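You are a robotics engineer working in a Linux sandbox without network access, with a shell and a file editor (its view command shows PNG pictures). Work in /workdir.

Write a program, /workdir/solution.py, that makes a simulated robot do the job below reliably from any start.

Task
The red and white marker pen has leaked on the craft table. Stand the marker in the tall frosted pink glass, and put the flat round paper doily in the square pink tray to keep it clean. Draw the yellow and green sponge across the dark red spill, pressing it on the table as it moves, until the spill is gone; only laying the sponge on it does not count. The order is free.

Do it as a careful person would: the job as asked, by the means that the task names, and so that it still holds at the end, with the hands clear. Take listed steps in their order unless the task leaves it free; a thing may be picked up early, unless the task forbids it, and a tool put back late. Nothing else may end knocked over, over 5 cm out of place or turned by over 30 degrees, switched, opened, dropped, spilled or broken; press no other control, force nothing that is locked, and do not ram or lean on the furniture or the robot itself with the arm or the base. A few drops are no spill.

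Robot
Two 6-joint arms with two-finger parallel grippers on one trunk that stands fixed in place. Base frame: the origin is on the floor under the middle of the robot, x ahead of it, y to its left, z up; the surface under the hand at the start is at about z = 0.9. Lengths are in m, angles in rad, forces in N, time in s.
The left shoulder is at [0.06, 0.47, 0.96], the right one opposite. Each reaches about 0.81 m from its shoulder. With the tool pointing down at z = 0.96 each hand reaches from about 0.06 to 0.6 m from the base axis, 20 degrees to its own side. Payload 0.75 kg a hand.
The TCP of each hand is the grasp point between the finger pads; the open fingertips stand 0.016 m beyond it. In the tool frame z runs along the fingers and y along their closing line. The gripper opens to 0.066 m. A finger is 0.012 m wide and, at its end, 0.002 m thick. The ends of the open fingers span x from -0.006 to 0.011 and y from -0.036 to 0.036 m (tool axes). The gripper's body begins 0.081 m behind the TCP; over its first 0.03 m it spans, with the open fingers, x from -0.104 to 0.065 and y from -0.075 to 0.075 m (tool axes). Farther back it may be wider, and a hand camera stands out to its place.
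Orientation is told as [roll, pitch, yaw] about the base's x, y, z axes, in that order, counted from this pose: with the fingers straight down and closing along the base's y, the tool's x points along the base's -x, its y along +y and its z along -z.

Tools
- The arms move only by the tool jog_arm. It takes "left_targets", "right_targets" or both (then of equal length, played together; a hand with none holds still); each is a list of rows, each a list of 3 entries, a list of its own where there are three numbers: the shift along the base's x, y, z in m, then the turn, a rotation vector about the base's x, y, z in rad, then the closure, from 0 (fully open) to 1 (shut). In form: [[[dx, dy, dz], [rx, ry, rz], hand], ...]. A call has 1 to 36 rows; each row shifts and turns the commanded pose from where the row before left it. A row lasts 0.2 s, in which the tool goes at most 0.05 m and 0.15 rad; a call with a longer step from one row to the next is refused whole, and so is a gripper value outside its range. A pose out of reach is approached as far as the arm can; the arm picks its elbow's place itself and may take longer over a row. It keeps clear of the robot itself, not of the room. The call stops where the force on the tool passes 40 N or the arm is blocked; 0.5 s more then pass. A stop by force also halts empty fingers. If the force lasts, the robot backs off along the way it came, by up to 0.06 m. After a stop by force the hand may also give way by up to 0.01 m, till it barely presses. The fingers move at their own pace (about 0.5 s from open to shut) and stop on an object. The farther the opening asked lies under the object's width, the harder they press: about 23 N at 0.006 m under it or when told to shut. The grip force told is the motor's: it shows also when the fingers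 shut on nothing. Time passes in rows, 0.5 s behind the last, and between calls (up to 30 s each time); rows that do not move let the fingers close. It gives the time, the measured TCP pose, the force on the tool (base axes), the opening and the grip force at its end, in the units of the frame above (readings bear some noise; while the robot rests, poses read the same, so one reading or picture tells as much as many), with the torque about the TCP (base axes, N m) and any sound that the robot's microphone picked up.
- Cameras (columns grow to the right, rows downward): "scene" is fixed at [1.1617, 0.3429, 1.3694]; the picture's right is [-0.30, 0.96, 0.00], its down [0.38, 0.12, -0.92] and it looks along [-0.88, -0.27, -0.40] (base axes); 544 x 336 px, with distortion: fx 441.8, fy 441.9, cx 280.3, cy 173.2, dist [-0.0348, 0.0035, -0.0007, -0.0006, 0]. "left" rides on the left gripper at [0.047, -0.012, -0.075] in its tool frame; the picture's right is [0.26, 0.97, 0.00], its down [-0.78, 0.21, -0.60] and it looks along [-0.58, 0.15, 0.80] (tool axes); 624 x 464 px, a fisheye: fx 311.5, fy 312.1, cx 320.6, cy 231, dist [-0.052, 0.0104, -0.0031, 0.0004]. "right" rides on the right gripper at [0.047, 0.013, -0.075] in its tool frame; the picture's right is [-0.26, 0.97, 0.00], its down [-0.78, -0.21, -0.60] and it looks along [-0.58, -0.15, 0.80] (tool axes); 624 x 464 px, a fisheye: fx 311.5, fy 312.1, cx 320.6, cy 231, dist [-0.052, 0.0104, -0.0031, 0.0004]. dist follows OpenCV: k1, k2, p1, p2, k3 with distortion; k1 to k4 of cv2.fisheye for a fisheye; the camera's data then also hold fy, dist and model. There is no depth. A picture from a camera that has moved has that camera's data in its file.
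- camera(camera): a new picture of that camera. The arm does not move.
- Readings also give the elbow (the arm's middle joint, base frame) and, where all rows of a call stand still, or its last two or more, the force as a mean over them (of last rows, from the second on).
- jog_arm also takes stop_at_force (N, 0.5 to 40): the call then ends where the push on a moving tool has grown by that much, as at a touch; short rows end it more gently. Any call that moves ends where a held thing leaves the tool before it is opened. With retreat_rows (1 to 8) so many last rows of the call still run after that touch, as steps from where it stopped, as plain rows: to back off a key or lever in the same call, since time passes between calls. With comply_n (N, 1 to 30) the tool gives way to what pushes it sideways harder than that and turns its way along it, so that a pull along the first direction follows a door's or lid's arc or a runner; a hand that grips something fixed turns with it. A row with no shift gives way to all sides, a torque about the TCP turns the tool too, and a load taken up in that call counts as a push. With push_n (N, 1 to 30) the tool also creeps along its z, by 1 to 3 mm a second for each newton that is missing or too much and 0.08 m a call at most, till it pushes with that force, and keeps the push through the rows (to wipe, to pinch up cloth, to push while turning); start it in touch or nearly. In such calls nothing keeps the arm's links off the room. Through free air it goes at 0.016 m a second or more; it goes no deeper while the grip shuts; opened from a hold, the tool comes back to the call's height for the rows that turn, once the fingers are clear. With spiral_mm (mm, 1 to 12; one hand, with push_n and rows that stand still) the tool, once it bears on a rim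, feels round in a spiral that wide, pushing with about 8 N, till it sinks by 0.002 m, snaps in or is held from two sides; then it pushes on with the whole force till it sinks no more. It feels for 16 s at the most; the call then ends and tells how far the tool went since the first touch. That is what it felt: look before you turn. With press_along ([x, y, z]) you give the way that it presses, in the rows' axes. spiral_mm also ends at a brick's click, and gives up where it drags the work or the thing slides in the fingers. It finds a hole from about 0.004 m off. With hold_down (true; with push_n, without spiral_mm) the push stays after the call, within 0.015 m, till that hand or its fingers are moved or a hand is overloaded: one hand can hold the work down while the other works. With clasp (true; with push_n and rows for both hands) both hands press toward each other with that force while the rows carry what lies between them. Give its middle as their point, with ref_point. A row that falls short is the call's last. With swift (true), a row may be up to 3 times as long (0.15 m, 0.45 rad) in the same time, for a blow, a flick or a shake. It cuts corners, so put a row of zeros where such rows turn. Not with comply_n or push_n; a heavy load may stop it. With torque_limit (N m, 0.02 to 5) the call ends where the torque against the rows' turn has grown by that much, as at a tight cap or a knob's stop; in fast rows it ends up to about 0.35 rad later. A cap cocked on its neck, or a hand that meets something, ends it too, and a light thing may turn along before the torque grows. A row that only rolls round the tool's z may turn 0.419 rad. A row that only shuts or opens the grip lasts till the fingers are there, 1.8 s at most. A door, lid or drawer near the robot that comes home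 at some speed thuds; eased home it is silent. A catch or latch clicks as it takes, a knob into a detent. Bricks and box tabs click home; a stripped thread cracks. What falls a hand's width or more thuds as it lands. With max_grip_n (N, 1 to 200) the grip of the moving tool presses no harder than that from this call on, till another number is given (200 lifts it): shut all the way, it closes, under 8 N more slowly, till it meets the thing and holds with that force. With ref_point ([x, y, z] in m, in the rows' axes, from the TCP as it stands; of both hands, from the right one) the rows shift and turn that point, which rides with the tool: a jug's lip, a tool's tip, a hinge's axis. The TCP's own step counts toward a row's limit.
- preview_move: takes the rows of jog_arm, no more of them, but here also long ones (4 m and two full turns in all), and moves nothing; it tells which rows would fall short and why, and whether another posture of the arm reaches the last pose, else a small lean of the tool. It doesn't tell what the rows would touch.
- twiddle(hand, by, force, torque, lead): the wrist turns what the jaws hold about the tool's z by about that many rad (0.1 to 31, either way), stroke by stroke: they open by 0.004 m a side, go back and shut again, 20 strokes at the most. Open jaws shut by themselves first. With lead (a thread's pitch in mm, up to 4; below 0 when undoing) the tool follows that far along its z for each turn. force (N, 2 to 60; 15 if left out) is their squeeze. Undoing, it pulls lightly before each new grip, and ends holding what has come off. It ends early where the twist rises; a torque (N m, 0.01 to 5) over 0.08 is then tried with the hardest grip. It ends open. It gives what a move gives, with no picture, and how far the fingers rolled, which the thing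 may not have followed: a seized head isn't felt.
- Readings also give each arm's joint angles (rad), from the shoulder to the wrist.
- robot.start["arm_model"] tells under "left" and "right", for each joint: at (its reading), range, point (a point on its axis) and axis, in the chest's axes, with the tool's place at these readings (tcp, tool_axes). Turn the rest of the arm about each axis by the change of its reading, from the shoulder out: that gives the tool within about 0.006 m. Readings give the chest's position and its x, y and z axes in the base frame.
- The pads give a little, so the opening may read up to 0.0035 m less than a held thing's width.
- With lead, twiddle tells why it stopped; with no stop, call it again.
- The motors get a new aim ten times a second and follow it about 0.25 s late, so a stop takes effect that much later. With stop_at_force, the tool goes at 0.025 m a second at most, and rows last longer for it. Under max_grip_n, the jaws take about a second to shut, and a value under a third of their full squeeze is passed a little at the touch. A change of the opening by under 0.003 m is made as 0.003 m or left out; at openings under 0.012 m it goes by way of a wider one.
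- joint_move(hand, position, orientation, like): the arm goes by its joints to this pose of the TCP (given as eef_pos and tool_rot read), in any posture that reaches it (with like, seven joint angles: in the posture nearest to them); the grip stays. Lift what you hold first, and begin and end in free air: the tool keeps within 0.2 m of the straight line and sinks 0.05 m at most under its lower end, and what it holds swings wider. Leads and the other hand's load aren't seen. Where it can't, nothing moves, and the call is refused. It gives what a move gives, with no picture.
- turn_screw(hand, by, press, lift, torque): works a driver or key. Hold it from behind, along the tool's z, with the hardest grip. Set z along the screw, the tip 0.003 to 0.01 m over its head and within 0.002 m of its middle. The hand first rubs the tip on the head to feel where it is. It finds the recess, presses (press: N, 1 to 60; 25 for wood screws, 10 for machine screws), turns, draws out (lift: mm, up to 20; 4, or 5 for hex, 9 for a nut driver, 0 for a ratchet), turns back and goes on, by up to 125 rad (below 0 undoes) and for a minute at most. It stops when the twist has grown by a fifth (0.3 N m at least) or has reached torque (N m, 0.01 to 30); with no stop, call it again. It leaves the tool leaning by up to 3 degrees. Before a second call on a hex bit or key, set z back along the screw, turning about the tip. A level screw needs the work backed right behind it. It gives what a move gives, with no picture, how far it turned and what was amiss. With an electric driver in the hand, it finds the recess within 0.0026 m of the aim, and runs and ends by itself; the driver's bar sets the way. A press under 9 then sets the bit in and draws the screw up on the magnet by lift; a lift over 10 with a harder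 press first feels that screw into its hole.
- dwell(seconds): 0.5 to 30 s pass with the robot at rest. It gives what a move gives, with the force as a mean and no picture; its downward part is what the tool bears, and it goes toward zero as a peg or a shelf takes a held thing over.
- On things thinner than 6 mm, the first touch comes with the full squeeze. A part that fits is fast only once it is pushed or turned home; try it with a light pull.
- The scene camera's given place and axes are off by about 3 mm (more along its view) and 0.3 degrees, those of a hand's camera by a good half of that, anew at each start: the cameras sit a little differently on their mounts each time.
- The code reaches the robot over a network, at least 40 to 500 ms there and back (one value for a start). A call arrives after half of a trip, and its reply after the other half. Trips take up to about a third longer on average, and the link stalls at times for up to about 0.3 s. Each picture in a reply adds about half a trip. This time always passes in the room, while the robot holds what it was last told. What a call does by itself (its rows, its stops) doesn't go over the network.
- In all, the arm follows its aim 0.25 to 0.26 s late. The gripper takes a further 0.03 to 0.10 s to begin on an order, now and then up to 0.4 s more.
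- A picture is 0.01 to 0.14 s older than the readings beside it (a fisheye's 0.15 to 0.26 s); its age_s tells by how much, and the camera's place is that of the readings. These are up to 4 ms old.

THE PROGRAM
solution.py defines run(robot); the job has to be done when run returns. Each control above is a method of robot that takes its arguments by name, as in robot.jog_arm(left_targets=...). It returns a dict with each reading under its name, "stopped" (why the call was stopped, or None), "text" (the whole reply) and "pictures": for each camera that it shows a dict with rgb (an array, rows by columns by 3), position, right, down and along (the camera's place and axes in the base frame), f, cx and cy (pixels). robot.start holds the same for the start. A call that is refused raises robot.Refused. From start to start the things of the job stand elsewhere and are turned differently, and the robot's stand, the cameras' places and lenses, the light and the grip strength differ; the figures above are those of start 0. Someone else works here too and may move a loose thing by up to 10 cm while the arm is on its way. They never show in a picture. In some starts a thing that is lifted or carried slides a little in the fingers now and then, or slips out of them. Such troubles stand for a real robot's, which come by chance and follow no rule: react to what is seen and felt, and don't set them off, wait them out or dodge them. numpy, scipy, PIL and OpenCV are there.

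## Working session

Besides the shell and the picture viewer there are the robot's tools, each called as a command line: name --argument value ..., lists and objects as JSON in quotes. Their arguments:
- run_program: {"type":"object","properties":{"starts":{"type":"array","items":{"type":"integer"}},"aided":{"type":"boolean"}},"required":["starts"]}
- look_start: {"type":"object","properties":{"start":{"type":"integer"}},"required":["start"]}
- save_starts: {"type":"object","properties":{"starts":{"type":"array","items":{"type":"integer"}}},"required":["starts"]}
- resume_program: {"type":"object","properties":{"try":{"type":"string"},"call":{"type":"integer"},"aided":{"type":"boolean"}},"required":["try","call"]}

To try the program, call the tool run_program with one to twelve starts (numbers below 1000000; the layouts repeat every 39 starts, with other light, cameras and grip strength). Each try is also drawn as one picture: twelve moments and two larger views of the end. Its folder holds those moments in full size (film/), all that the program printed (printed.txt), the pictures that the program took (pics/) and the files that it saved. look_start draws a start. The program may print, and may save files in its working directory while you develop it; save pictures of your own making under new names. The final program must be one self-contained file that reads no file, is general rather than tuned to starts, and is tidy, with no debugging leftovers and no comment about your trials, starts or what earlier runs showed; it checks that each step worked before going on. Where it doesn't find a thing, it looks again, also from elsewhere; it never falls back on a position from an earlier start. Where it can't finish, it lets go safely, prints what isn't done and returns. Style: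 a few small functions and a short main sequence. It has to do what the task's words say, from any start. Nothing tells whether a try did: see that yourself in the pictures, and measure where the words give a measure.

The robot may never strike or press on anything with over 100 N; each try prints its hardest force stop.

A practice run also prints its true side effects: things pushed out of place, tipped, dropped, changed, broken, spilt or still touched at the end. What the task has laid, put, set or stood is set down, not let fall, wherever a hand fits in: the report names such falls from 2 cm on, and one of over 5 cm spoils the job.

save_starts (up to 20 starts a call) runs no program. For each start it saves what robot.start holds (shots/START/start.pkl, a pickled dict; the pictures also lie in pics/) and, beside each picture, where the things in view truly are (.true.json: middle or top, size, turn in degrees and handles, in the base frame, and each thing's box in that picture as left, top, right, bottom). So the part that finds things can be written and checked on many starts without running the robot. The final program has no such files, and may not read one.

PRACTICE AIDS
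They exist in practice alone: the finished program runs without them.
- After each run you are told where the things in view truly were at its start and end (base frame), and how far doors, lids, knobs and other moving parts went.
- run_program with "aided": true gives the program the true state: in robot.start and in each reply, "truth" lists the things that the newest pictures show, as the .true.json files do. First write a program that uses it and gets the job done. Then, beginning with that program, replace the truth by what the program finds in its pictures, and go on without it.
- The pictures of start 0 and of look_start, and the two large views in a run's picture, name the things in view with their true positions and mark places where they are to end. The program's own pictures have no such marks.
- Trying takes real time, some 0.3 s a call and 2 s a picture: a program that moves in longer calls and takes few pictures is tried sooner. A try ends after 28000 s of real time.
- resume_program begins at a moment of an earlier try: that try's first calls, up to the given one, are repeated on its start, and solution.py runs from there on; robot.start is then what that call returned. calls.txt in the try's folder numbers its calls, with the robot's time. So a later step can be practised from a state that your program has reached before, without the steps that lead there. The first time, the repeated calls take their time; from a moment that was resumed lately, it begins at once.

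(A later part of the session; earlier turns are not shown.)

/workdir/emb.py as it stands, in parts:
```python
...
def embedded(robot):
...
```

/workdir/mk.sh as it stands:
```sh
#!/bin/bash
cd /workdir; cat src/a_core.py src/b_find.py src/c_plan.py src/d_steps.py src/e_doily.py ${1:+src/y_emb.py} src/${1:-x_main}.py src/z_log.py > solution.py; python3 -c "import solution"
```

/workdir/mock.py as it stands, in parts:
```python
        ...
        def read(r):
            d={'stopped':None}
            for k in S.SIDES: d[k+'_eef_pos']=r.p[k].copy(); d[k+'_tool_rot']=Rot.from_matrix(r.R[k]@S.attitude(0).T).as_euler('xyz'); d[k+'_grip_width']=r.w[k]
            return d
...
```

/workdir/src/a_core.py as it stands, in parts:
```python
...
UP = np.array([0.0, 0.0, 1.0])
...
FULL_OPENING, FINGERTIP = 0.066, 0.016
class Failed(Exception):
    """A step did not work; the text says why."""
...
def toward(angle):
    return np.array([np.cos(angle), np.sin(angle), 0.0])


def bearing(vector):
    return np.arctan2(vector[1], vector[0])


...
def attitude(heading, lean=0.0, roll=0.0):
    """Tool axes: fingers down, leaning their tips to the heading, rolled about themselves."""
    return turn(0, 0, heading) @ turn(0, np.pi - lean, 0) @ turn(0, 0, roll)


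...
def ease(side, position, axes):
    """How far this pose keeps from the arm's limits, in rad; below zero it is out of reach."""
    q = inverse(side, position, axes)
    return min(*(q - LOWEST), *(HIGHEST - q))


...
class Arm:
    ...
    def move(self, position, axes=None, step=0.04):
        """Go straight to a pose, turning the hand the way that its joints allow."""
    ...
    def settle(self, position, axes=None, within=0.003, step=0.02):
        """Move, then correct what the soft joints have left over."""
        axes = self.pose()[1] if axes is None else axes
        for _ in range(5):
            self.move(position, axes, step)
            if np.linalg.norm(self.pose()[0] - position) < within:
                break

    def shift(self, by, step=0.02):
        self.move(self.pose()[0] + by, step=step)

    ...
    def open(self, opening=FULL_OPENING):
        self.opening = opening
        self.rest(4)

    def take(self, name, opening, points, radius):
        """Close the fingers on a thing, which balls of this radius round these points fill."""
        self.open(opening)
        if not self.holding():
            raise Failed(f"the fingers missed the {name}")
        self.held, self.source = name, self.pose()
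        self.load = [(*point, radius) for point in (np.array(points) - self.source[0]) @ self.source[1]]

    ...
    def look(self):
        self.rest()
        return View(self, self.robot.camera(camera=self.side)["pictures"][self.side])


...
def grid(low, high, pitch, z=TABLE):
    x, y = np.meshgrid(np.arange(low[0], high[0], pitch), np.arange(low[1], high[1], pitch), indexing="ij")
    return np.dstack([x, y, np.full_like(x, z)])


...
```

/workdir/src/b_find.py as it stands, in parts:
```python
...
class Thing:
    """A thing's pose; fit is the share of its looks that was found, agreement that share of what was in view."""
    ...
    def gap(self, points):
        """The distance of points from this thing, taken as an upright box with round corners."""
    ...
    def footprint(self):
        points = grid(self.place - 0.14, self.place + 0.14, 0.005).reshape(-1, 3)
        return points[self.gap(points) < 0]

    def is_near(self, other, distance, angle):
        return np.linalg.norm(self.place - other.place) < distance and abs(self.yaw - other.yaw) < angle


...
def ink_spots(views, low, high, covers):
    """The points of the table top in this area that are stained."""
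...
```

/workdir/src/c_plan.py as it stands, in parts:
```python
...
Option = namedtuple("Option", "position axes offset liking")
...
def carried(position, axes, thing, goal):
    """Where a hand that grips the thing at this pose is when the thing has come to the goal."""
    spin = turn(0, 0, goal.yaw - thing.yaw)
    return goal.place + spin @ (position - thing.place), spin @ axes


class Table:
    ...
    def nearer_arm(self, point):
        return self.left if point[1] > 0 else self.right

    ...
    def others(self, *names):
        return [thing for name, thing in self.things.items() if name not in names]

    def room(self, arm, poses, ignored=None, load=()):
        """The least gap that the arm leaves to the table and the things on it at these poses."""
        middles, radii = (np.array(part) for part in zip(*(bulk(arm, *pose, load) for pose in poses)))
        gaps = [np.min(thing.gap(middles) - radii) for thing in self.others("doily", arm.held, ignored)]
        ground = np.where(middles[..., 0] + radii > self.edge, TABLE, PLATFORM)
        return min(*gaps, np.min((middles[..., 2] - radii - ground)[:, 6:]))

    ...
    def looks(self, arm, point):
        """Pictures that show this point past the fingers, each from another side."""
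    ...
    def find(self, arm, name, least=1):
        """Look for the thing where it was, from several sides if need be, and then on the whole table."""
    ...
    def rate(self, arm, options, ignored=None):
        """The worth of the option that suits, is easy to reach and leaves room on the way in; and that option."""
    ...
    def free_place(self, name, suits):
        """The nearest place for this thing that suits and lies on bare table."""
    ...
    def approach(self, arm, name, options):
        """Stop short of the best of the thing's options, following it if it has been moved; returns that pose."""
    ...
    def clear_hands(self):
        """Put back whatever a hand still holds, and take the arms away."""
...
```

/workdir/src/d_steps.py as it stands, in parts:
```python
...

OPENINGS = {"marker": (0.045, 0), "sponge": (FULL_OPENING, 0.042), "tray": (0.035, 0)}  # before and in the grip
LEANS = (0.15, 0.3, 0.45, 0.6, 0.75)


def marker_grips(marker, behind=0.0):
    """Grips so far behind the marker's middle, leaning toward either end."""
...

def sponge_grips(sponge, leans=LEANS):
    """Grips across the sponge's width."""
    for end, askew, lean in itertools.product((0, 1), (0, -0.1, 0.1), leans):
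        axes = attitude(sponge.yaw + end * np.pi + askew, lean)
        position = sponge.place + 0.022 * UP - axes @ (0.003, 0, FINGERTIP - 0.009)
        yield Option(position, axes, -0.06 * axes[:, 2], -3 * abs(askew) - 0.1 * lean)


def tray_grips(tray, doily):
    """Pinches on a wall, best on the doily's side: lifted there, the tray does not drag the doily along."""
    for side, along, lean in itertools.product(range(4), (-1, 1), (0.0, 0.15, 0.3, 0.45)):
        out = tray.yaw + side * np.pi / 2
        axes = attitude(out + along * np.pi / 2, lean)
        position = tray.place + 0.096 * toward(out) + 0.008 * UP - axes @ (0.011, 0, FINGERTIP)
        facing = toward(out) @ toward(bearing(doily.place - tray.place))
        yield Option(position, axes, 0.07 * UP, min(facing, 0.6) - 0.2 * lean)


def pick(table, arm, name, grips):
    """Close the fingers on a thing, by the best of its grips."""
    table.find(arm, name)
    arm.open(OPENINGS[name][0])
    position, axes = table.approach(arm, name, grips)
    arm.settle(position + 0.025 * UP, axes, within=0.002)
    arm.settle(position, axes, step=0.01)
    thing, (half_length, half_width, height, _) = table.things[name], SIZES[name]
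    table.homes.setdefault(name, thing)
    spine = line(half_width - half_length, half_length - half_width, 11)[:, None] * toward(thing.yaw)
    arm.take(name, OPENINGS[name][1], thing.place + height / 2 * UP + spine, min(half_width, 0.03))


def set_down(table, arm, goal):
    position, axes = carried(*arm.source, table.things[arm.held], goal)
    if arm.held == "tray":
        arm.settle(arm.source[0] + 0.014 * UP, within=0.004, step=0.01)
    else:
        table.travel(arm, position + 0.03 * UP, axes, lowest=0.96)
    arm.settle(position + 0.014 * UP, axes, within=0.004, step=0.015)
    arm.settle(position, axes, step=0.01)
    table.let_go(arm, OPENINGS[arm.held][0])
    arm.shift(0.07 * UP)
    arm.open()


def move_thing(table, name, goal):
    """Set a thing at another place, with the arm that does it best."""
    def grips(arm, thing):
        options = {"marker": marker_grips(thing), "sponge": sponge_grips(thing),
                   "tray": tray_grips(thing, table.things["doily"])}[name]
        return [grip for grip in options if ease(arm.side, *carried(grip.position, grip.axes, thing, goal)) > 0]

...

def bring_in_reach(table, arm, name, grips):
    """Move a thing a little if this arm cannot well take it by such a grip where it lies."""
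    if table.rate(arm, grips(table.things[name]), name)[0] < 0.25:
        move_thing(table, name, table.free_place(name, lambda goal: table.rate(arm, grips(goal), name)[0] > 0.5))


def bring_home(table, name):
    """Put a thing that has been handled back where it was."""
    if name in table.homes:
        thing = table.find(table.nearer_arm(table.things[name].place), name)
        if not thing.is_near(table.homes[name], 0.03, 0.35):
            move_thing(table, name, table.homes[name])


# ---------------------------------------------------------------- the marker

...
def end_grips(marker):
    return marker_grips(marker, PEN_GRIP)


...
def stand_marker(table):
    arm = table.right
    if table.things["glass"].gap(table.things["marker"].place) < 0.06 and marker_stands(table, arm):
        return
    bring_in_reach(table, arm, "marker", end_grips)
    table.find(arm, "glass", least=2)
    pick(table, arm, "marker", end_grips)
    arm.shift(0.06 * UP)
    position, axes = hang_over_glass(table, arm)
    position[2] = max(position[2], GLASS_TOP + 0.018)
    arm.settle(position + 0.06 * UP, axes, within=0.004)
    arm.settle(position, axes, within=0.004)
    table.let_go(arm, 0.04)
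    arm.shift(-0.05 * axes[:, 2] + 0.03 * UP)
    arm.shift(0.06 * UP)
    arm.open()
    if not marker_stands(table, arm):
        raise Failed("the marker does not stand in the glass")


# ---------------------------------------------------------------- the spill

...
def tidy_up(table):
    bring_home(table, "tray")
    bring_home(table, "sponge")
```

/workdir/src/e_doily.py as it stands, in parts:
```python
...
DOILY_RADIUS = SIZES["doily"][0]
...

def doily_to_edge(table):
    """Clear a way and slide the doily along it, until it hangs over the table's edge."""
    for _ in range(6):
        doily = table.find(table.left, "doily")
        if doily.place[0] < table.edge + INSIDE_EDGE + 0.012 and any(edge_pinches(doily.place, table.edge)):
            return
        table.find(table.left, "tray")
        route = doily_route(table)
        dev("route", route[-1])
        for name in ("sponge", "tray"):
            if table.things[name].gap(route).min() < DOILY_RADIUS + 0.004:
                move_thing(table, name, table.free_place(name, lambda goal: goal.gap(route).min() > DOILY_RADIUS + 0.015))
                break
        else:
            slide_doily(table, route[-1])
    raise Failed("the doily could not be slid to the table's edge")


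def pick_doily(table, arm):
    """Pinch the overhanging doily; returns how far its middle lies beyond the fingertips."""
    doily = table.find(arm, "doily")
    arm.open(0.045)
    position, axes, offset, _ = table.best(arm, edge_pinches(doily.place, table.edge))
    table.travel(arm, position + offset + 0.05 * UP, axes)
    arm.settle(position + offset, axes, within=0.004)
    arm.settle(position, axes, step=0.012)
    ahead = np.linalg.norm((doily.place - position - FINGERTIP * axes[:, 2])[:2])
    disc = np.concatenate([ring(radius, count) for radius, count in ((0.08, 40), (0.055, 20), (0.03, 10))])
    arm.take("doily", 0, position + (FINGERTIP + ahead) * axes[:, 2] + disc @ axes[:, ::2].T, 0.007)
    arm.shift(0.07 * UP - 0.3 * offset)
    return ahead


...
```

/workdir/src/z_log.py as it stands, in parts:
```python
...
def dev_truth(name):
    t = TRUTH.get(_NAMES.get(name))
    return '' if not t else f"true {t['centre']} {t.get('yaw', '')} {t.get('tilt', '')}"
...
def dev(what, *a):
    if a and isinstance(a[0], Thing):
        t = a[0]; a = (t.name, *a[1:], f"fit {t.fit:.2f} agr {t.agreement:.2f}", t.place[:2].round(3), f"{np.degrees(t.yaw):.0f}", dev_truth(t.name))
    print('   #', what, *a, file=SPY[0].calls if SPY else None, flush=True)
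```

run_program --starts '[0,7,22]' --aided true

```text
start 0: the program ran to its end; ended at 383 s after 274 calls; force stops 0; side effects: none; picture: runs/020_start0/film.png
truly, at the start (base frame, m): marker pen middle [0.539, -0.223, 0.909], turned -1.0 degrees; pink tumbler top [0.32, -0.364, 0.909], turned -69.0 degrees; flat paper doily middle [0.43, 0.049, 0.9], its own corners [[0.479, 0.118, 0.9], [0.36, 0.098, 0.9], [0.38, -0.02, 0.9], [0.499, 0.0, 0.9]], 100% lying open; doily tray middle [0.484, 0.179, 0.911], turned 76.0 degrees; sponge middle [0.337, -0.153, 0.916]; frosted glass middle [0.32, -0.364, 0.958], turned -69.0 degrees; hanging ribbon middle [0.632, -0.457, 0.921], its own corners [[0.531, -0.392, 0.9], [0.554, -0.362, 0.9], [0.582, -0.497, 0.9], [0.546, -0.488, 0.9]], 54% lying open
truly, at the end (base frame, m): marker pen middle [0.539, -0.223, 0.909], turned -1.0 degrees; pink tumbler top [0.32, -0.364, 0.909], turned -69.0 degrees; flat paper doily middle [0.424, 0.034, 0.9], its own corners [[0.48, 0.098, 0.9], [0.36, 0.09, 0.9], [0.369, -0.03, 0.9], [0.488, -0.021, 0.9]], 100% lying open; doily tray middle [0.485, 0.173, 0.911], turned 77.0 degrees; sponge middle [0.35, -0.227, 0.916]; frosted glass middle [0.32, -0.364, 0.958], turned -69.0 degrees; hanging ribbon middle [0.632, -0.457, 0.921], its own corners [[0.531, -0.392, 0.9], [0.554, -0.362, 0.9], [0.582, -0.497, 0.9], [0.546, -0.488, 0.9]], 54% lying open
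push X op 0.05 back 0.04 z 0.008 side 0 slant 0 lean 0.00: rise [5, 7, 6, 3] slip 3,-0 yaw 0 zend 0.916
push X op 0.05 back 0.04 z 0.008 side 0.006 slant 0.4 lean 0.00: rise [1, 1, 1, 1] slip 2,6 yaw 0 zend 0.916
push L op 0.04 back 0.055 z 0.008 side 0 slant 0 lean 0.00: rise [1, 1, 1, 1] slip 0,2 yaw -0 zend 0.916
push L op 0.04 back 0.055 z 0.008 side 0.005 slant 0.3 lean -0.28: rise [1, 1, 1, 2] slip 7,0 yaw -1 zend 0.916
press L op 0 back 0.02 z 0.026 side 0.0 slant 0.0 lean 0.00: rise [0, 0, 0, 0] slip -4,-0 yaw 0 zend 0.916
press L op 0 back 0.02 z 0.026 side 0.007 slant 0.0 lean -0.00: rise [0, 0, 0, 0] slip 3,2 yaw 0 zend 0.916
press L op 0 back 0.02 z 0.026 side 0 slant 0.4 lean 0.00: rise [0, 0, 0, 0] slip -5,-0 yaw -0 zend 0.916
press L op 0 back 0.028 z 0.026 side 0.0 slant 0.0 lean -0.00: rise [0, 0, 0, 0] slip 3,2 yaw 0 zend 0.916
press L op 0 back 0.02 z 0.021 side 0.0 slant 0.0 lean 0.00: rise [0, 0, 0, 0] slip -5,1 yaw 0 zend 0.916
press L op 0 back 0.01 z 0.026 side 0.0 slant 0.0 lean -0.00: rise [0, 0, 0, 0] slip 2,2 yaw 0 zend 0.916
press L op 0.03 back 0.02 z 0.026 side 0.0 slant 0.0 lean 0.00: rise [0, 0, 0, 0] slip -4,1 yaw 0 zend 0.916
press L op 0.03 back 0.02 z 0.026 side 0.006 slant 0.4 lean -0.00: rise [0, 0, 0, 0] slip 4,5 yaw 1 zend 0.916
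press L op 0.03 back 0.02 z 0.026 side -0.006 slant 0.4 lean 0.00: rise [0, 0, 0, 0] slip -4,-0 yaw 0 zend 0.916
press L op 0.03 back 0.02 z 0.021 side 0.0 slant 0.0 lean -0.00: rise [-1, -1, -1, -1] slip 4,2 yaw 0 zend 0.916
press X op 0.04 back 0.028 z 0.026 side 0.0 slant 0.0 lean 0.00: rise [0, 0, -1, -1] slip 2,5 yaw 0 zend 0.916
press X op 0.04 back 0.022 z 0.026 side 0.0 slant 0.0 lean 0.00: rise [0, -1, -1, 0] slip 2,-3 yaw -1 zend 0.916
press X op 0.04 back 0.022 z 0.02 side 0.0 slant 0.0 lean 0.00: rise [-1, -1, -1, -1] slip 7,6 yaw 1 zend 0.916
press X op 0.04 back 0.016 z 0.026 side 0.0 slant 0.0 lean 0.00: rise [0, -1, -1, -1] slip 5,-2 yaw -1 zend 0.916
press X op 0.04 back 0.016 z 0.02 side 0.0 slant 0.0 lean 0.00: rise [-1, -2, -2, -2] slip 9,6 yaw 0 zend 0.916
press X op 0.04 back 0.01 z 0.026 side 0.0 slant 0.0 lean 0.00: rise [0, 0, 0, 0] slip 1,-2 yaw -1 zend 0.916

start 7: the program ran to its end; ended at 341 s after 257 calls; force stops 0; side effects: sponge tipped; sponge is still touched; picture: runs/020_start7/film.png
truly, at the start (base frame, m): marker pen middle [0.504, -0.275, 0.909], turned 93.0 degrees; pink tumbler top [0.36, -0.433, 0.909], turned 105.0 degrees; flat paper doily middle [0.38, 0.05, 0.9], its own corners [[0.429, 0.119, 0.9], [0.31, 0.099, 0.9], [0.331, -0.02, 0.9], [0.45, 0.001, 0.9]], 100% lying open; doily tray middle [0.438, 0.305, 0.911], turned -45.0 degrees; sponge middle [0.348, -0.174, 0.916]; frosted glass middle [0.36, -0.433, 0.958], turned 105.0 degrees; hanging ribbon middle [0.582, -0.457, 0.921], its own corners [[0.48, -0.392, 0.9], [0.504, -0.362, 0.9], [0.532, -0.497, 0.9], [0.495, -0.488, 0.9]], 54% lying open
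truly, at the end (base frame, m): marker pen middle [0.504, -0.275, 0.909], turned 93.0 degrees; pink tumbler top [0.36, -0.433, 0.909], turned 105.0 degrees; flat paper doily middle [0.38, 0.05, 0.9], its own corners [[0.429, 0.119, 0.9], [0.31, 0.099, 0.9], [0.331, -0.02, 0.9], [0.45, 0.001, 0.9]], 100% lying open; doily tray middle [0.438, 0.305, 0.911], turned -45.0 degrees; sponge middle [0.382, -0.13, 0.933]; frosted glass middle [0.36, -0.433, 0.958], turned 105.0 degrees; pinched doily middle [0.712, 0.091, 0.917], its own corners [[0.684, 0.119, 0.951], [0.755, 0.122, 0.906], [0.765, 0.111, 0.913], [0.672, 0.121, 0.942]], 31% lying open; hanging ribbon middle [0.582, -0.457, 0.921], its own corners [[0.48, -0.392, 0.9], [0.504, -0.362, 0.9], [0.532, -0.497, 0.9], [0.495, -0.488, 0.9]], 54% lying open
push X op 0.05 back 0.04 z 0.008 side 0 slant 0 lean 0.00: rise [6, 7, 7, 7] slip 6,-2 yaw -1 zend 0.916
push X op 0.05 back 0.04 z 0.008 side 0.006 slant 0.4 lean 0.00: rise [0, 0, 0, 0] slip 3,0 yaw 1 zend 0.916
push L op 0.04 back 0.055 z 0.008 side 0 slant 0 lean 0.00: rise [2, 2, 2, 1] slip 5,-4 yaw -1 zend 0.916
push L op 0.04 back 0.055 z 0.008 side 0.005 slant 0.3 lean 0.00: rise [1, 0, 0, 0] slip -0,-0 yaw 0 zend 0.916
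press L op 0 back 0.02 z 0.026 side 0.0 slant 0.0 lean -0.00: rise [0, 0, 0, 0] slip 0,-0 yaw 8 zend 0.916
press L op 0 back 0.02 z 0.026 side 0.007 slant 0.0 lean 0.00: rise [0, 0, 0, 0] slip -2,4 yaw 3 zend 0.916
press L op 0 back 0.02 z 0.026 side 0 slant 0.4 lean -0.00: rise [0, 0, 0, 0] slip 0,1 yaw 7 zend 0.916
press L op 0 back 0.028 z 0.026 side 0.0 slant 0.0 lean 0.00: rise [0, 0, 0, 0] slip -2,4 yaw 1 zend 0.916
press L op 0 back 0.02 z 0.021 side 0.0 slant 0.0 lean -0.00: rise [0, 0, 0, 0] slip 1,-2 yaw 5 zend 0.916
press L op 0 back 0.01 z 0.026 side 0.0 slant 0.0 lean 0.00: rise [1, 1, 1, 1] slip -5,-1 yaw 4 zend 0.916
press L op 0.03 back 0.02 z 0.026 side 0.0 slant 0.0 lean 0.00: rise [-1, 0, 0, 0] slip 1,-6 yaw 1 zend 0.916
press L op 0.03 back 0.02 z 0.026 side 0.006 slant 0.4 lean 0.00: rise [0, 0, 0, 0] slip 2,-0 yaw 1 zend 0.916
press L op 0.03 back 0.02 z 0.026 side -0.006 slant 0.4 lean 0.00: rise [0, 0, 0, 0] slip 2,-5 yaw -1 zend 0.916
press L op 0.03 back 0.02 z 0.021 side 0.0 slant 0.0 lean 0.00: rise [-1, -1, -1, -1] slip 2,4 yaw 1 zend 0.916
press X op 0.04 back 0.028 z 0.026 side 0.0 slant 0.0 lean -0.00: rise [-1, -1, 0, 0] slip 3,-1 yaw -0 zend 0.916
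press X op 0.04 back 0.022 z 0.026 side 0.0 slant 0.0 lean 0.00: rise [-1, -1, 0, 0] slip -6,-2 yaw 0 zend 0.916
press X op 0.04 back 0.022 z 0.02 side 0.0 slant 0.0 lean 0.00: rise [-2, -2, -2, -2] slip -4,-4 yaw -0 zend 0.916
press X op 0.04 back 0.016 z 0.026 side 0.0 slant 0.0 lean -0.00: rise [-1, -1, -1, 0] slip 6,1 yaw 0 zend 0.916
press X op 0.04 back 0.016 z 0.02 side 0.0 slant 0.0 lean 0.00: rise [-2, -1, 6, 13] slip -38,1 yaw 0 zend 0.933

start 22: the program ran to its end; ended at 48 s after 38 calls; force stops 0; side effects: none; picture: runs/020_start22/film.png
truly, at the start (base frame, m): marker pen middle [0.5, -0.227, 0.909], turned 42.0 degrees; pink tumbler top [0.39, -0.337, 0.909], turned -123.0 degrees; flat paper doily middle [0.43, 0.05, 0.9], its own corners [[0.479, 0.119, 0.9], [0.36, 0.099, 0.9], [0.381, -0.02, 0.9], [0.5, 0.001, 0.9]], 100% lying open; doily tray middle [0.395, 0.335, 0.911], turned -8.0 degrees; sponge middle [0.303, -0.229, 0.916]; frosted glass middle [0.39, -0.337, 0.958], turned -123.0 degrees
truly, at the end (base frame, m): marker pen middle [0.511, -0.232, 0.908], turned 47.0 degrees; pink tumbler top [0.39, -0.337, 0.909], turned -123.0 degrees; flat paper doily middle [0.43, 0.05, 0.9], its own corners [[0.479, 0.119, 0.9], [0.36, 0.099, 0.9], [0.381, -0.02, 0.9], [0.5, 0.001, 0.9]], 100% lying open; doily tray middle [0.395, 0.335, 0.911], turned -8.0 degrees; sponge middle [0.483, -0.2, 0.925]; frosted glass middle [0.39, -0.337, 0.958], turned -123.0 degrees; hanging ribbon middle [0.632, -0.457, 0.921], its own corners [[0.53, -0.392, 0.9], [0.554, -0.362, 0.9], [0.582, -0.497, 0.9], [0.545, -0.488, 0.9]], 54% lying open; pinched doily middle [0.762, 0.091, 0.917], its own corners [[0.734, 0.119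, 0.951], [0.805, 0.122, 0.906], [0.815, 0.111, 0.913], [0.722, 0.121, 0.942]], 31% lying open
push X op 0.05 back 0.04 z 0.008 side 0 slant 0 lean 0.00: rise [6, 6, 6, 6] slip 2,-3 yaw 2 zend 0.916
push X op 0.05 back 0.04 z 0.008 side 0.006 slant 0.4 lean 0.00: rise [4, 4, 5, 6] slip 5,-4 yaw -3 zend 0.925
```

```bash
cd /workdir; cp -r src src_v2; python3 - <<'E'
import re
s=open('src/d_steps.py').read()
# drop the gripping of the sponge
s=s.replace('''OPENINGS = {"marker": (0.045, 0), "sponge": (FULL_OPENING, 0.042), "tray": (0.035, 0)}  # before and in the grip
LEANS = (0.15, 0.3, 0.45, 0.6, 0.75)
''','''OPENINGS = {"marker": 0.045, "tray": 0.035}  # before and after the grip
''')
a=s.index('def sponge_grips'); b=s.index('def tray_grips'); s=s[:a]+s[b:]
s=s.replace('OPENINGS[name][0]','OPENINGS[name]').replace('OPENINGS[arm.held][0]','OPENINGS[arm.held]').replace('arm.take(name, OPENINGS[name][1], ','arm.take(name, ')
s=s.replace('''        options = {"marker": marker_grips(thing), "sponge": sponge_grips(thing),
                   "tray": tray_grips(thing, table.things["doily"])}[name]
''','''        options = marker_grips(thing) if name == "marker" else tray_grips(thing, table.things["doily"])
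''')
a=s.index('def bring_in_reach'); b=s.index('# ---------------------------------------------------------------- the marker'); 
s=s[:a]+'''def tray_home(table):
    """Put the tray back where it was, if it has been handled."""
    if "tray" in table.homes and not table.find(table.left, "tray").is_near(table.homes["tray"], 0.03, 0.35):
        move_thing(table, "tray", table.homes["tray"])


'''+s[b:]
s=s.replace('''    bring_in_reach(table, arm, "marker", end_grips)
''','''    if table.rate(arm, end_grips(table.things["marker"]), "marker")[0] < 0.25:
        handy = table.free_place("marker", lambda goal: table.rate(arm, end_grips(goal), "marker")[0] > 0.5)
        move_thing(table, "marker", handy)
''')
a=s.index('# ---------------------------------------------------------------- the spill')
s=s[:a]+'''# ---------------------------------------------------------------- the sponge and the spill

FINGER_GAP = 0.026  # between the fingertips that press on the sponge
RUB = 0.04  # how far the sponge is to travel over each bit of ink


def waypoints(start, goal, pitch):
    count = int(np.linalg.norm(goal.place - start.place) / pitch) + 2
    places, yaws = np.linspace(start.place, goal.place, count), np.linspace(start.yaw, goal.yaw, count)
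    return [Thing(start.name, place, yaw) for place, yaw in zip(places, yaws)]


def sponge_presses(table, arm, sponge, goal):
    """Poses from which two fingertips draw the sponge to the goal; pressed behind its middle, it does not roll."""
    spot = sponge.place - 0.025 * toward(bearing(goal.place - sponge.place))
    way = waypoints(sponge, goal, 0.03)
    for other in table.others("sponge"):
        gaps = [other.gap(pose.footprint()).min() for pose in way]
        if min(gaps) < min(gaps[0] - 0.001, 0.012):
            return
    for heading, lean in itertools.product(sponge.yaw + np.arange(24) * np.pi / 12, (0.15, 0.3, 0.45, 0.6, 0.75)):
        axes = attitude(heading, lean)
        tips = spot + np.outer((-1, 1), (FINGER_GAP / 2 + 0.002) * axes[:, 1])
        if sponge.gap(tips).max() < -0.003 and tips[:, 0].min() > table.edge + 0.008:
            position = spot + 0.0255 * UP - axes @ (0.009, 0, FINGERTIP)
            poses = [carried(position, axes, sponge, pose) for pose in way]
            slack = ease(arm.side, *poses[-1])
            if slack > 0.05 and table.room(arm, poses, "sponge") > 0.008:
                yield Option(position, axes, 0.05 * UP, min(slack, 0.25) - 0.3 * lean)


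def drawing_arm(table, sponge, goal):
    """The arm that can best draw the sponge straight to the goal, if either can."""
    worths = [table.rate(arm, sponge_presses(table, arm, sponge, goal), "sponge")[0] for arm in table.arms]
    return table.arms[np.argmax(worths)] if max(worths) > -np.inf else None


def stroke(table, arm, goal):
    """Press the sponge on the table and draw it to the goal; returns the poses that it was seen to go between."""
    arm.open()
    position, axes = table.approach(arm, "sponge", lambda sponge: sponge_presses(table, arm, sponge, goal))
    sponge = table.things["sponge"]
    table.homes.setdefault("sponge", sponge)
    arm.open(FINGER_GAP)
    arm.settle(position + 0.025 * UP, axes, within=0.002)
    arm.settle(position, axes, within=0.002, step=0.008)
    for pose in waypoints(sponge, goal, 0.025)[1:]:
        arm.move(*carried(position, axes, sponge, pose), step=0.012)
        dev("drag", pose.place[:2].round(3), dev_truth("sponge"))
    arm.shift(0.06 * UP)
    arm.open()
    table.things["sponge"] = goal
    return sponge, table.find(arm, "sponge")


def draw_sponge(table, goal):
    """Draw the sponge to the goal, straight or round a corner."""
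    for _ in range(5):
        sponge = table.things["sponge"]
        if sponge.is_near(goal, 0.015, 0.3):
            return
        aside = toward(bearing(goal.place - sponge.place) + np.pi / 2)
        corners = [Thing("sponge", (sponge.place + goal.place) / 2 + distance * sign * aside, goal.yaw)
                   for distance in (0.03, 0.06, 0.09, 0.13) for sign in (1, -1)]
        for stop in (goal, *(corner for corner in corners if corner.place[0] > table.edge + 0.05)):
            arm = drawing_arm(table, sponge, stop)
            if arm and (stop is goal or drawing_arm(table, stop, goal)):
                stroke(table, arm, stop)
                break
        else:
            raise Failed("there is no way to draw the sponge along")
    raise Failed("the sponge does not follow the fingers")


def sponge_home(table):
    """Draw the sponge back to where it was, but not over the table's edge."""
    if "sponge" in table.homes:
        home = table.homes["sponge"]
        table.find(table.nearer_arm(table.things["sponge"].place), "sponge")
        inward = np.clip(table.edge + 0.01 - home.footprint()[:, 0].min(), 0, 0.02)
        draw_sponge(table, Thing("sponge", home.place + (inward, 0, 0), home.yaw))


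def rubbing(start, goal, points):
    """How far the sponge travels over each of these points on a stroke."""
    covered = [pose.gap(points) < -0.007 for pose in waypoints(start, goal, 0.01)]
    return np.mean(covered, axis=0) * np.linalg.norm(goal.place - start.place)


def best_stroke(table, ink, wanted):
    """The arm and the goal of the stroke that gives the ink most of the rubbing it wants, and can be undone."""
    sponge = table.things["sponge"]
    yaw = table.homes.get("sponge", sponge).yaw
    places = grid(ink.min(axis=0) - 0.06, ink.max(axis=0) + 0.06, 0.015).reshape(-1, 3)
    goals = [Thing("sponge", place, yaw) for place in places if place[0] > table.edge + 0.05]

    def worth(goal):
        gain = np.minimum(rubbing(sponge, goal, ink), wanted).sum() / wanted.sum()
        return gain - 0.3 * np.linalg.norm(goal.place - sponge.place) if gain else -1

    for goal in sorted(goals, key=worth, reverse=True):
        arm = drawing_arm(table, sponge, goal)
        if arm and drawing_arm(table, goal, sponge):
            return arm, goal
    raise Failed("there is no way to draw the sponge to the spill")


def stains(table):
    """The points round the spill's place that show ink, looked at from two sides."""
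    low, high = table.spill.min(axis=0), table.spill.max(axis=0)
    views = list(itertools.islice(table.looks(table.nearer_arm(low + high), (low + high) / 2), 2))
    spots = ink_spots(views, low - 0.05, high + 0.05, table.others("glass", "doily"))
    dev("stains", [(len(s), s.mean(axis=0)[:2].round(3).tolist()) for s in spots])
    return np.concatenate([np.zeros((0, 3)), *spots])


def wipe_spill(table):
    """Draw the sponge to and fro until it has passed over all the ink, take it away, and look."""
    table.find(table.nearer_arm(table.things["sponge"].place), "sponge")
    ink = stains(table)[::3]
    wanted = np.full(len(ink), RUB)
    for _ in range(8):
        if np.any(wanted > RUB / 2):
            wanted = np.maximum(wanted - rubbing(*stroke(table, *best_stroke(table, ink, wanted)), ink), 0)
    sponge_home(table)
    if len(stains(table)):
        raise Failed("some of the spill is left")


def tidy_up(table):
    tray_home(table)
    sponge_home(table)
'''
open('src/d_steps.py','w').write(s)
s=open('src/e_doily.py').read()
s=s.replace('''        for name in ("sponge", "tray"):
            if table.things[name].gap(route).min() < DOILY_RADIUS + 0.004:
                move_thing(table, name, table.free_place(name, lambda goal: goal.gap(route).min() > DOILY_RADIUS + 0.015))
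                break
        else:
''','''        if not clear_of(route, table.things["sponge"], 0.004):
            draw_sponge(table, table.free_place("sponge", lambda goal: clear_of(route, goal, 0.025)
                                                and drawing_arm(table, table.things["sponge"], goal)))
        elif not clear_of(route, table.things["tray"], 0.004):
            move_thing(table, "tray", table.free_place("tray", lambda goal: clear_of(route, goal, 0.015)))
        else:
''').replace('bring_home(table, "tray")','tray_home(table)').replace('arm.take("doily", 0, ','arm.take("doily", ')
s=s.replace('''def doily_to_edge(table):''','''def clear_of(route, thing, margin):
    return thing.gap(route).min() > DOILY_RADIUS + margin


def doily_to_edge(table):''')
open('src/e_doily.py','w').write(s)
s=open('src/a_core.py').read()
s=s.replace('def take(self, name, opening, points, radius):','def take(self, name, points, radius):').replace('''fill."""
        self.open(opening)''','''fill."""
        self.open(0)''')
open('src/a_core.py','w').write(s)
E
cat > src/x_e5.py <<'E'

def run(robot):
    table = embedded(robot)
    if table.things["marker"].gap(table.spill).min() > 0.0:
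        del table.things["doily"]
    for k in range(2):
        try: wipe_spill(table); print("clean"); break
        except Failed as e: print(e); table.clear_hands()
    table.clear_hands()
E
./mk.sh x_e5; cat mock.py
```

```text
"""planner check with a perfect kinematic robot and true places"""
from off import *
from dev import truth
from scipy.spatial.transform import Rotation as Rot
import io,contextlib
N={'marker':'marker pen','sponge':'sponge','tray':'doily tray','doily':'flat paper doily','glass':'frosted glass'}
def tyaw(t):
    if 'yaw' in t: return np.radians(t['yaw'])
    c=np.array(t['corners']); e=[c[1]-c[0]+c[2]-c[3],c[2]-c[1]+c[3]-c[0]]; e=max(e,key=lambda v:np.linalg.norm(v[:2])); return np.arctan2(e[1],e[0])
def one(arg):
    s,seed=arg
    S=lib('a_core','b_find','c_plan','d_steps','e_doily','x_main'); notes=[]; log=[]
    S.dev=lambda *a: log.append(a); S.dev_truth=lambda n:''; S.dev_doily=lambda:''
    class Rb:
        class Refused(Exception): pass
        def __init__(r):
            r.p={k:np.array([0.28,0.45*v,1.2]) for k,v in S.SIDES.items()}; r.R={k:S.attitude(0) for k in S.SIDES}; r.w={k:0.066 for k in S.SIDES}; r.start=r.read(); r.worst=(9,); r.n=0; r.tight=(9,)
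        def read(r):
            d={'stopped':None}
            for k in S.SIDES: d[k+'_eef_pos']=r.p[k].copy(); d[k+'_tool_rot']=Rot.from_matrix(r.R[k]@S.attitude(0).T).as_euler('xyz'); d[k+'_grip_width']=r.w[k]
            return d
        def jog_arm(r,**k):
            (key,rows),=k.items(); h=key.split('_')[0]; r.n+=1; arm=T.arms[h=='right']
            for sh,sp,c in rows:
                assert np.linalg.norm(sh)<=0.05 and np.linalg.norm(sp)<=0.15
                r.p[h]=r.p[h]+sh; r.R[h]=Rot.from_rotvec(sp).as_matrix()@r.R[h]; r.w[h]=0.066*(1-c)+(0.0016 if c==1 or abs(0.066*(1-c)-0.042)<1e-6 else 0)
                q=S.inverse(h,r.p[h],r.R[h]); e=min(1.4-abs(q[1]),q[2]-0.5,2.9-q[2],3.0-abs(q[3]),q[4]-0.1,2.25-q[4],3.05-abs(q[5]))
                if e<r.worst[0]: r.worst=(round(e,2),h,r.p[h].round(2),q.round(1))
                m,rad=S.bulk(arm,r.p[h],r.R[h])
                for n in ('glass',):
                    g=np.min(T.things[n].gap(m)-rad)
                    if g<r.tight[0] and not (np.linalg.norm((r.p[h]-T.things[n].place)[:2])<0.06 and r.p[h][2]>1.02): r.tight=(round(g,3),r.p[h].round(2))
            return r.read()
    rb=Rb(); T=S.Table(rb); tr=truth(s)
    for n,k in N.items(): T.things[n]=S.Thing(n,tr[k]['centre'],0 if n in('doily','glass') else tyaw(tr[k]))
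    d=T.things['doily'].place; T.edge=d[0]-0.15; c=d+(0.085,-0.16,0); g=S.grid(c-0.06,c+0.06,0.004).reshape(-1,3); T.spill=g[np.hypot((g-c)[:,0]/0.055,(g-c)[:,1]/0.039)<1]
    tag=''; g=S.grid((0.2,-0.8),(0.85,0.8),0.005).reshape(-1,3); T.clutter=np.concatenate([T.spill,g[(g[:,1]>d[1]+0.42)|(g[:,1]<d[1]-0.66)|(np.linalg.norm(g-d-(0.33,0.04,0),axis=1)<0.05)|(np.linalg.norm(g-d-(0.2,-0.5,0),axis=1)<0.09)]])
    if seed:
        rng=np.random.default_rng(seed*100+s); n=rng.choice(list(N))
        for _ in range(200):
            t=S.Thing(n,T.things[n].place+rng.uniform(0.05,0.1)*S.toward(rng.uniform(0,6.3)),T.things[n].yaw+rng.uniform(-.5,.5)*(n in S.SYMMETRY))
            f=t.footprint()
            if f[:,0].min()>T.edge+0.01 and f[:,1].max()<d[1]+0.42 and f[:,1].min()>d[1]-0.66 and t.gap(T.spill).min()>0 and all(o.gap(f).min()>0.02 for o in T.others(n,*(['tray'] if n=='doily' else ['doily'] if n=='tray' else []))): T.things[n]=t; tag=f'{n}@{t.place[:2].round(2)}'; break
    S.Arm.look=lambda a:None
    S.Table.refit=lambda t,n,v,r:True
    S.Table.survey=lambda t,lower=0:(_ for _ in ()).throw(S.Failed('no lookout'))
    def pen(table,arm):
        marker,(start,first)=table.things['marker'],arm.source; along=first.T@(-np.sign(marker.local(start)[0])*S.toward(marker.yaw)); pivot=first.T@(marker.place+0.009*S.UP-start)-S.PEN_GRIP*along
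        return S.Pen(pivot+(S.PEN_GRIP+S.PEN_HALF)*along,along)
    S.pen_in_hand=pen; st={'ink':True}
    def stands(table,arm):
        n=len(list(table.looks(arm,table.things['glass'].place+0.08*S.UP)))
        if n<2: notes.append(f'glass looks {n}')
        if table.things['glass'].gap(table.things['marker'].place)<0: table.things['marker']=S.Thing('standing marker',table.things['glass'].place); return True
    S.marker_stands=stands
    def stains(table,arm):
        n=len(list(table.looks(arm,c)))
        if n<2: notes.append(f'spill looks {n}')
        r=table.spill if st['ink'] else []; st['ink']=False; return r
    S.stains=stains
    fn=S.move_thing
    def w(t,name,goal): notes.append(f"{name}{(goal.place-t.things[name].place)[:2].round(2)}"); fn(t,name,goal)
    S.move_thing=w
    for step in (S.stand_marker,S.put_doily,S.wipe_spill,S.tidy_up):
        try: step(T)
        except S.Failed as e: notes.append(f'FAIL {step.__name__}: {e}'); T.clear_hands()
    route=[l[1][1].round(2) for l in log if l[0]=='route']
    return f"{s:2d} {tag} calls {rb.n} y{route[-1:]} {' '.join(notes)} | limit {rb.worst if rb.worst[0]<0.05 else rb.worst[0]} glass {rb.tight if rb.tight[0]<0.015 else rb.tight[0]}".replace('np.float64','').replace('array','')
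if __name__=='__main__':
    from multiprocessing import Pool
    for l in Pool(2).imap(one,[(s,int(k)) for k in sys.argv[1:] for s in range(39)]): print(l,flush=True)
```

run_program --starts '[0,7,22,5]' --aided true

```text
start 0: the program ran to its end; ended at 180 s after 128 calls; force stops 0; side effects: none; picture: runs/021_start0/film.png
truly, at the start (base frame, m): marker pen middle [0.539, -0.223, 0.909], turned -1.0 degrees; pink tumbler top [0.32, -0.364, 0.909], turned -69.0 degrees; flat paper doily middle [0.43, 0.049, 0.9], its own corners [[0.479, 0.118, 0.9], [0.36, 0.098, 0.9], [0.38, -0.02, 0.9], [0.499, 0.0, 0.9]], 100% lying open; doily tray middle [0.484, 0.179, 0.911], turned 76.0 degrees; sponge middle [0.337, -0.153, 0.916]; frosted glass middle [0.32, -0.364, 0.958], turned -69.0 degrees; hanging ribbon middle [0.632, -0.457, 0.921], its own corners [[0.531, -0.392, 0.9], [0.554, -0.362, 0.9], [0.582, -0.497, 0.9], [0.546, -0.488, 0.9]], 54% lying open
truly, at the end (base frame, m): marker pen middle [0.539, -0.223, 0.909], turned -1.0 degrees; pink tumbler top [0.32, -0.364, 0.909], turned -69.0 degrees; flat paper doily middle [0.43, 0.049, 0.9], its own corners [[0.479, 0.118, 0.9], [0.36, 0.098, 0.9], [0.38, -0.02, 0.9], [0.499, 0.0, 0.9]], 100% lying open; doily tray middle [0.484, 0.179, 0.911], turned 76.0 degrees; sponge middle [0.338, -0.152, 0.916]; frosted glass middle [0.32, -0.364, 0.958], turned -69.0 degrees; hanging ribbon middle [0.632, -0.457, 0.921], its own corners [[0.531, -0.392, 0.9], [0.554, -0.362, 0.9], [0.582, -0.497, 0.9], [0.546, -0.488, 0.9]], 54% lying open
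clean

start 7: the program ran to its end; ended at 128 s after 100 calls; force stops 0; side effects: none; picture: runs/021_start7/film.png
truly, at the start (base frame, m): marker pen middle [0.504, -0.275, 0.909], turned 93.0 degrees; pink tumbler top [0.36, -0.433, 0.909], turned 105.0 degrees; flat paper doily middle [0.38, 0.05, 0.9], its own corners [[0.429, 0.119, 0.9], [0.31, 0.099, 0.9], [0.331, -0.02, 0.9], [0.45, 0.001, 0.9]], 100% lying open; doily tray middle [0.438, 0.305, 0.911], turned -45.0 degrees; sponge middle [0.348, -0.174, 0.916]; frosted glass middle [0.36, -0.433, 0.958], turned 105.0 degrees; hanging ribbon middle [0.582, -0.457, 0.921], its own corners [[0.48, -0.392, 0.9], [0.504, -0.362, 0.9], [0.532, -0.497, 0.9], [0.495, -0.488, 0.9]], 54% lying open
truly, at the end (base frame, m): marker pen middle [0.504, -0.275, 0.909], turned 93.0 degrees; pink tumbler top [0.36, -0.433, 0.909], turned 105.0 degrees; flat paper doily middle [0.38, 0.05, 0.9], its own corners [[0.429, 0.119, 0.9], [0.31, 0.099, 0.9], [0.331, -0.02, 0.9], [0.45, 0.001, 0.9]], 100% lying open; doily tray middle [0.438, 0.305, 0.911], turned -45.0 degrees; sponge middle [0.337, -0.177, 0.916]; frosted glass middle [0.36, -0.433, 0.958], turned 105.0 degrees; hanging ribbon middle [0.582, -0.457, 0.921], its own corners [[0.48, -0.392, 0.9], [0.504, -0.362, 0.9], [0.532, -0.497, 0.9], [0.495, -0.488, 0.9]], 54% lying open
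clean

start 22: the program ran to its end; ended at 198 s after 148 calls; force stops 0; side effects: none; picture: runs/021_start22/film.png
truly, at the start (base frame, m): marker pen middle [0.5, -0.227, 0.909], turned 42.0 degrees; pink tumbler top [0.39, -0.337, 0.909], turned -123.0 degrees; flat paper doily middle [0.43, 0.05, 0.9], its own corners [[0.479, 0.119, 0.9], [0.36, 0.099, 0.9], [0.381, -0.02, 0.9], [0.5, 0.001, 0.9]], 100% lying open; doily tray middle [0.395, 0.335, 0.911], turned -8.0 degrees; sponge middle [0.303, -0.229, 0.916]; frosted glass middle [0.39, -0.337, 0.958], turned -123.0 degrees
truly, at the end (base frame, m): marker pen middle [0.5, -0.227, 0.909], turned 42.0 degrees; pink tumbler top [0.39, -0.337, 0.909], turned -123.0 degrees; flat paper doily middle [0.447, 0.098, 0.9], its own corners [[0.49, 0.172, 0.9], [0.374, 0.142, 0.9], [0.404, 0.025, 0.9], [0.52, 0.055, 0.9]], 100% lying open; doily tray middle [0.395, 0.335, 0.911], turned -8.0 degrees; sponge middle [0.316, -0.231, 0.916]; frosted glass middle [0.39, -0.337, 0.958], turned -123.0 degrees; hanging ribbon middle [0.632, -0.457, 0.921], its own corners [[0.53, -0.392, 0.9], [0.554, -0.362, 0.9], [0.582, -0.497, 0.9], [0.545, -0.488, 0.9]], 54% lying open
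clean

start 5: the program ran to its end; ended at 187 s after 151 calls; force stops 0; side effects: none; picture: runs/021_start5/film.png
truly, at the start (base frame, m): marker pen middle [0.301, -0.206, 0.909], turned -174.0 degrees; pink tumbler top [0.318, -0.414, 0.909], turned -146.0 degrees; flat paper doily middle [0.38, 0.049, 0.9], its own corners [[0.429, 0.118, 0.9], [0.31, 0.098, 0.9], [0.331, -0.02, 0.9], [0.449, 0.0, 0.9]], 100% lying open; doily tray middle [0.391, 0.171, 0.911], turned 81.0 degrees; sponge middle [0.293, -0.051, 0.916]; frosted glass middle [0.318, -0.414, 0.958], turned -146.0 degrees; hanging ribbon middle [0.582, -0.457, 0.921], its own corners [[0.48, -0.392, 0.9], [0.504, -0.362, 0.9], [0.532, -0.497, 0.9], [0.495, -0.488, 0.9]], 54% lying open
truly, at the end (base frame, m): marker pen middle [0.301, -0.206, 0.909], turned -174.0 degrees; pink tumbler top [0.318, -0.414, 0.909], turned -146.0 degrees; flat paper doily middle [0.378, 0.05, 0.9], its own corners [[0.429, 0.118, 0.9], [0.31, 0.1, 0.9], [0.327, -0.018, 0.9], [0.446, -0.001, 0.9]], 100% lying open; doily tray middle [0.391, 0.171, 0.911], turned 81.0 degrees; sponge middle [0.287, -0.049, 0.916]; frosted glass middle [0.318, -0.414, 0.958], turned -146.0 degrees; hanging ribbon middle [0.582, -0.457, 0.921], its own corners [[0.48, -0.392, 0.9], [0.504, -0.362, 0.9], [0.532, -0.497, 0.9], [0.495, -0.488, 0.9]], 54% lying open
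clean
```

```bash
cd /workdir; for s in 0 7 22 5; do echo == $s; grep -E "# (best|stains|fit|MOVED flat)" runs/021_start$s/moves.txt | sed 's/  */ /g' | cut -c1-110 | grep -v "best" | head -16; grep "# drag" runs/021_start$s/moves.txt | awk '{gsub(/[\],]/,""); print $NF}' | sort | uniq -c | tr '\n' ' '; echo; done
```

```text
== 0
 # fit sponge 1 fit 0.77 agr 0.82 [ 0.329 -0.159] 42 true [0.337, -0.153, 0.916] 
 # stains [(1499, [0.504, -0.118])]
 # fit sponge 1 fit 0.65 agr 0.74 [ 0.329 -0.159] 42 true [0.337, -0.153, 0.916] 
 # fit sponge 1 fit 0.78 agr 0.84 [ 0.551 -0.11 ] 42 true [0.559, -0.1, 0.916] 
 # fit sponge 1 fit 0.55 agr 0.81 [ 0.554 -0.111] 41 true [0.559, -0.1, 0.916] 
 # fit sponge 1 fit 0.78 agr 0.82 [ 0.445 -0.092] 40 true [0.452, -0.084, 0.916] 
 # fit sponge 1 fit 0.63 agr 0.78 [ 0.444 -0.089] 38 true [0.452, -0.084, 0.916] 
 # fit sponge 1 fit 0.80 agr 0.84 [ 0.499 -0.151] 45 true [0.507, -0.142, 0.916] 
 # fit sponge 1 fit 0.80 agr 0.84 [ 0.499 -0.151] 45 true [0.507, -0.142, 0.916] 
 # fit sponge 1 fit 0.63 agr 0.77 [ 0.501 -0.152] 47 true [0.507, -0.142, 0.916] 
 # fit sponge 1 fit 0.79 agr 0.83 [ 0.33 -0.158] 37 true [0.338, -0.152, 0.916] 
 # stains []
      1 0.915      25 0.916 
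== 7
 # fit sponge 1 fit 0.75 agr 0.81 [ 0.355 -0.172] -85 true [0.348, -0.174, 0.916] 
 # stains [(1427, [0.469, -0.106])]
 # fit sponge 1 fit 0.58 agr 0.66 [ 0.351 -0.172] -85 true [0.348, -0.174, 0.916] 
 # fit sponge 1 fit 0.74 agr 0.82 [ 0.537 -0.068] -86 true [0.531, -0.074, 0.916] 
 # fit sponge 1 fit 0.43 agr 0.75 [ 0.541 -0.071] -85 true [0.531, -0.074, 0.916] 
 # fit sponge 1 fit 0.77 agr 0.83 [ 0.427 -0.127] -89 true [0.42, -0.13, 0.916] 
 # fit sponge 1 fit 0.75 agr 0.80 [ 0.427 -0.127] -88 true [0.42, -0.13, 0.916] 
 # fit sponge 1 fit 0.65 agr 0.79 [ 0.429 -0.127] -90 true [0.42, -0.13, 0.916] 
 # fit sponge 1 fit 0.77 agr 0.82 [ 0.343 -0.175] -84 true [0.337, -0.177, 0.916] 
 # stains []
      3 0.915      15 0.916 
== 22
 # fit sponge 1 fit 0.75 agr 0.81 [ 0.3 -0.228] 90 true [0.303, -0.229, 0.916] 
 # stains [(1382, [0.513, -0.11])]
 # fit sponge 1 fit 0.60 agr 0.75 [ 0.3 -0.228] 90 true [0.303, -0.229, 0.916] 
 # MOVED flat paper doily [0.43, 0.05, 0.9] [0.438, 0.073, 0.9] 
 # MOVED flat paper doily [0.438, 0.073, 0.9] [0.445, 0.094, 0.9] 
 # fit sponge 1 fit 0.74 agr 0.82 [ 0.4 -0.022] 87 true [0.401, -0.023, 0.916] 
 # fit sponge 1 fit 0.63 agr 0.71 [ 0.398 -0.023] 87 true [0.401, -0.023, 0.916] 
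 # fit sponge 1 fit 0.74 agr 0.80 [ 0.597 -0.143] 90 true [0.598, -0.142, 0.916] 
 # fit sponge 1 fit 0.57 agr 0.84 [ 0.6 -0.143] 90 true [0.598, -0.142, 0.916] 
 # fit sponge 1 fit 0.73 agr 0.82 [ 0.57 -0.111] 90 true [0.571, -0.111, 0.916] 
 # fit sponge 1 fit 0.52 agr 0.76 [ 0.575 -0.115] 90 true [0.571, -0.111, 0.916] 
 # fit sponge 1 fit 0.77 agr 0.81 [ 0.433 -0.141] 90 true [0.435, -0.141, 0.916] 
 # fit sponge 1 fit 0.77 agr 0.80 [ 0.434 -0.141] 90 true [0.435, -0.141, 0.916] 
 # fit sponge 1 fit 0.67 agr 0.76 [ 0.435 -0.141] 87 true [0.435, -0.141, 0.916] 
 # fit sponge 1 fit 0.79 agr 0.83 [ 0.314 -0.231] 93 true [0.316, -0.231, 0.916] 
 # stains []
      5 0.915      29 0.916 
== 5
 # fit sponge 1 fit 0.72 agr 0.79 [ 0.295 -0.052] 32 true [0.293, -0.051, 0.916] 
 # stains [(1461, [0.464, -0.111])]
 # fit sponge 1 fit 0.55 agr 0.62 [ 0.292 -0.05 ] 30 true [0.293, -0.051, 0.916] 
 # fit sponge 1 fit 0.77 agr 0.83 [ 0.529 -0.137] 36 true [0.527, -0.135, 0.916] 
 # fit sponge 1 fit 0.47 agr 0.76 [ 0.533 -0.139] 34 true [0.527, -0.135, 0.916] 
 # fit sponge 1 fit 0.75 agr 0.81 [ 0.407 -0.103] 29 true [0.405, -0.103, 0.916] 
 # fit sponge 1 fit 0.65 agr 0.74 [ 0.407 -0.103] 29 true [0.405, -0.103, 0.916] 
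 # fit sponge 1 fit 0.75 agr 0.83 [ 0.514 -0.091] 30 true [0.512, -0.09, 0.916] 
 # fit sponge 1 fit 0.44 agr 0.77 [ 0.518 -0.09 ] 33 true [0.512, -0.09, 0.916] 
 # fit sponge 1 fit 0.77 agr 0.81 [ 0.436 -0.149] 23 true [0.435, -0.148, 0.916] 
 # fit sponge 1 fit 0.76 agr 0.81 [ 0.436 -0.149] 24 true [0.435, -0.148, 0.916] 
 # fit sponge 1 fit 0.56 agr 0.69 [ 0.437 -0.15 ] 26 true [0.435, -0.148, 0.916] 
 # fit sponge 1 fit 0.73 agr 0.80 [ 0.29 -0.05] 27 true [0.287, -0.049, 0.916] 
 # stains []
      6 0.915      27 0.916 
```

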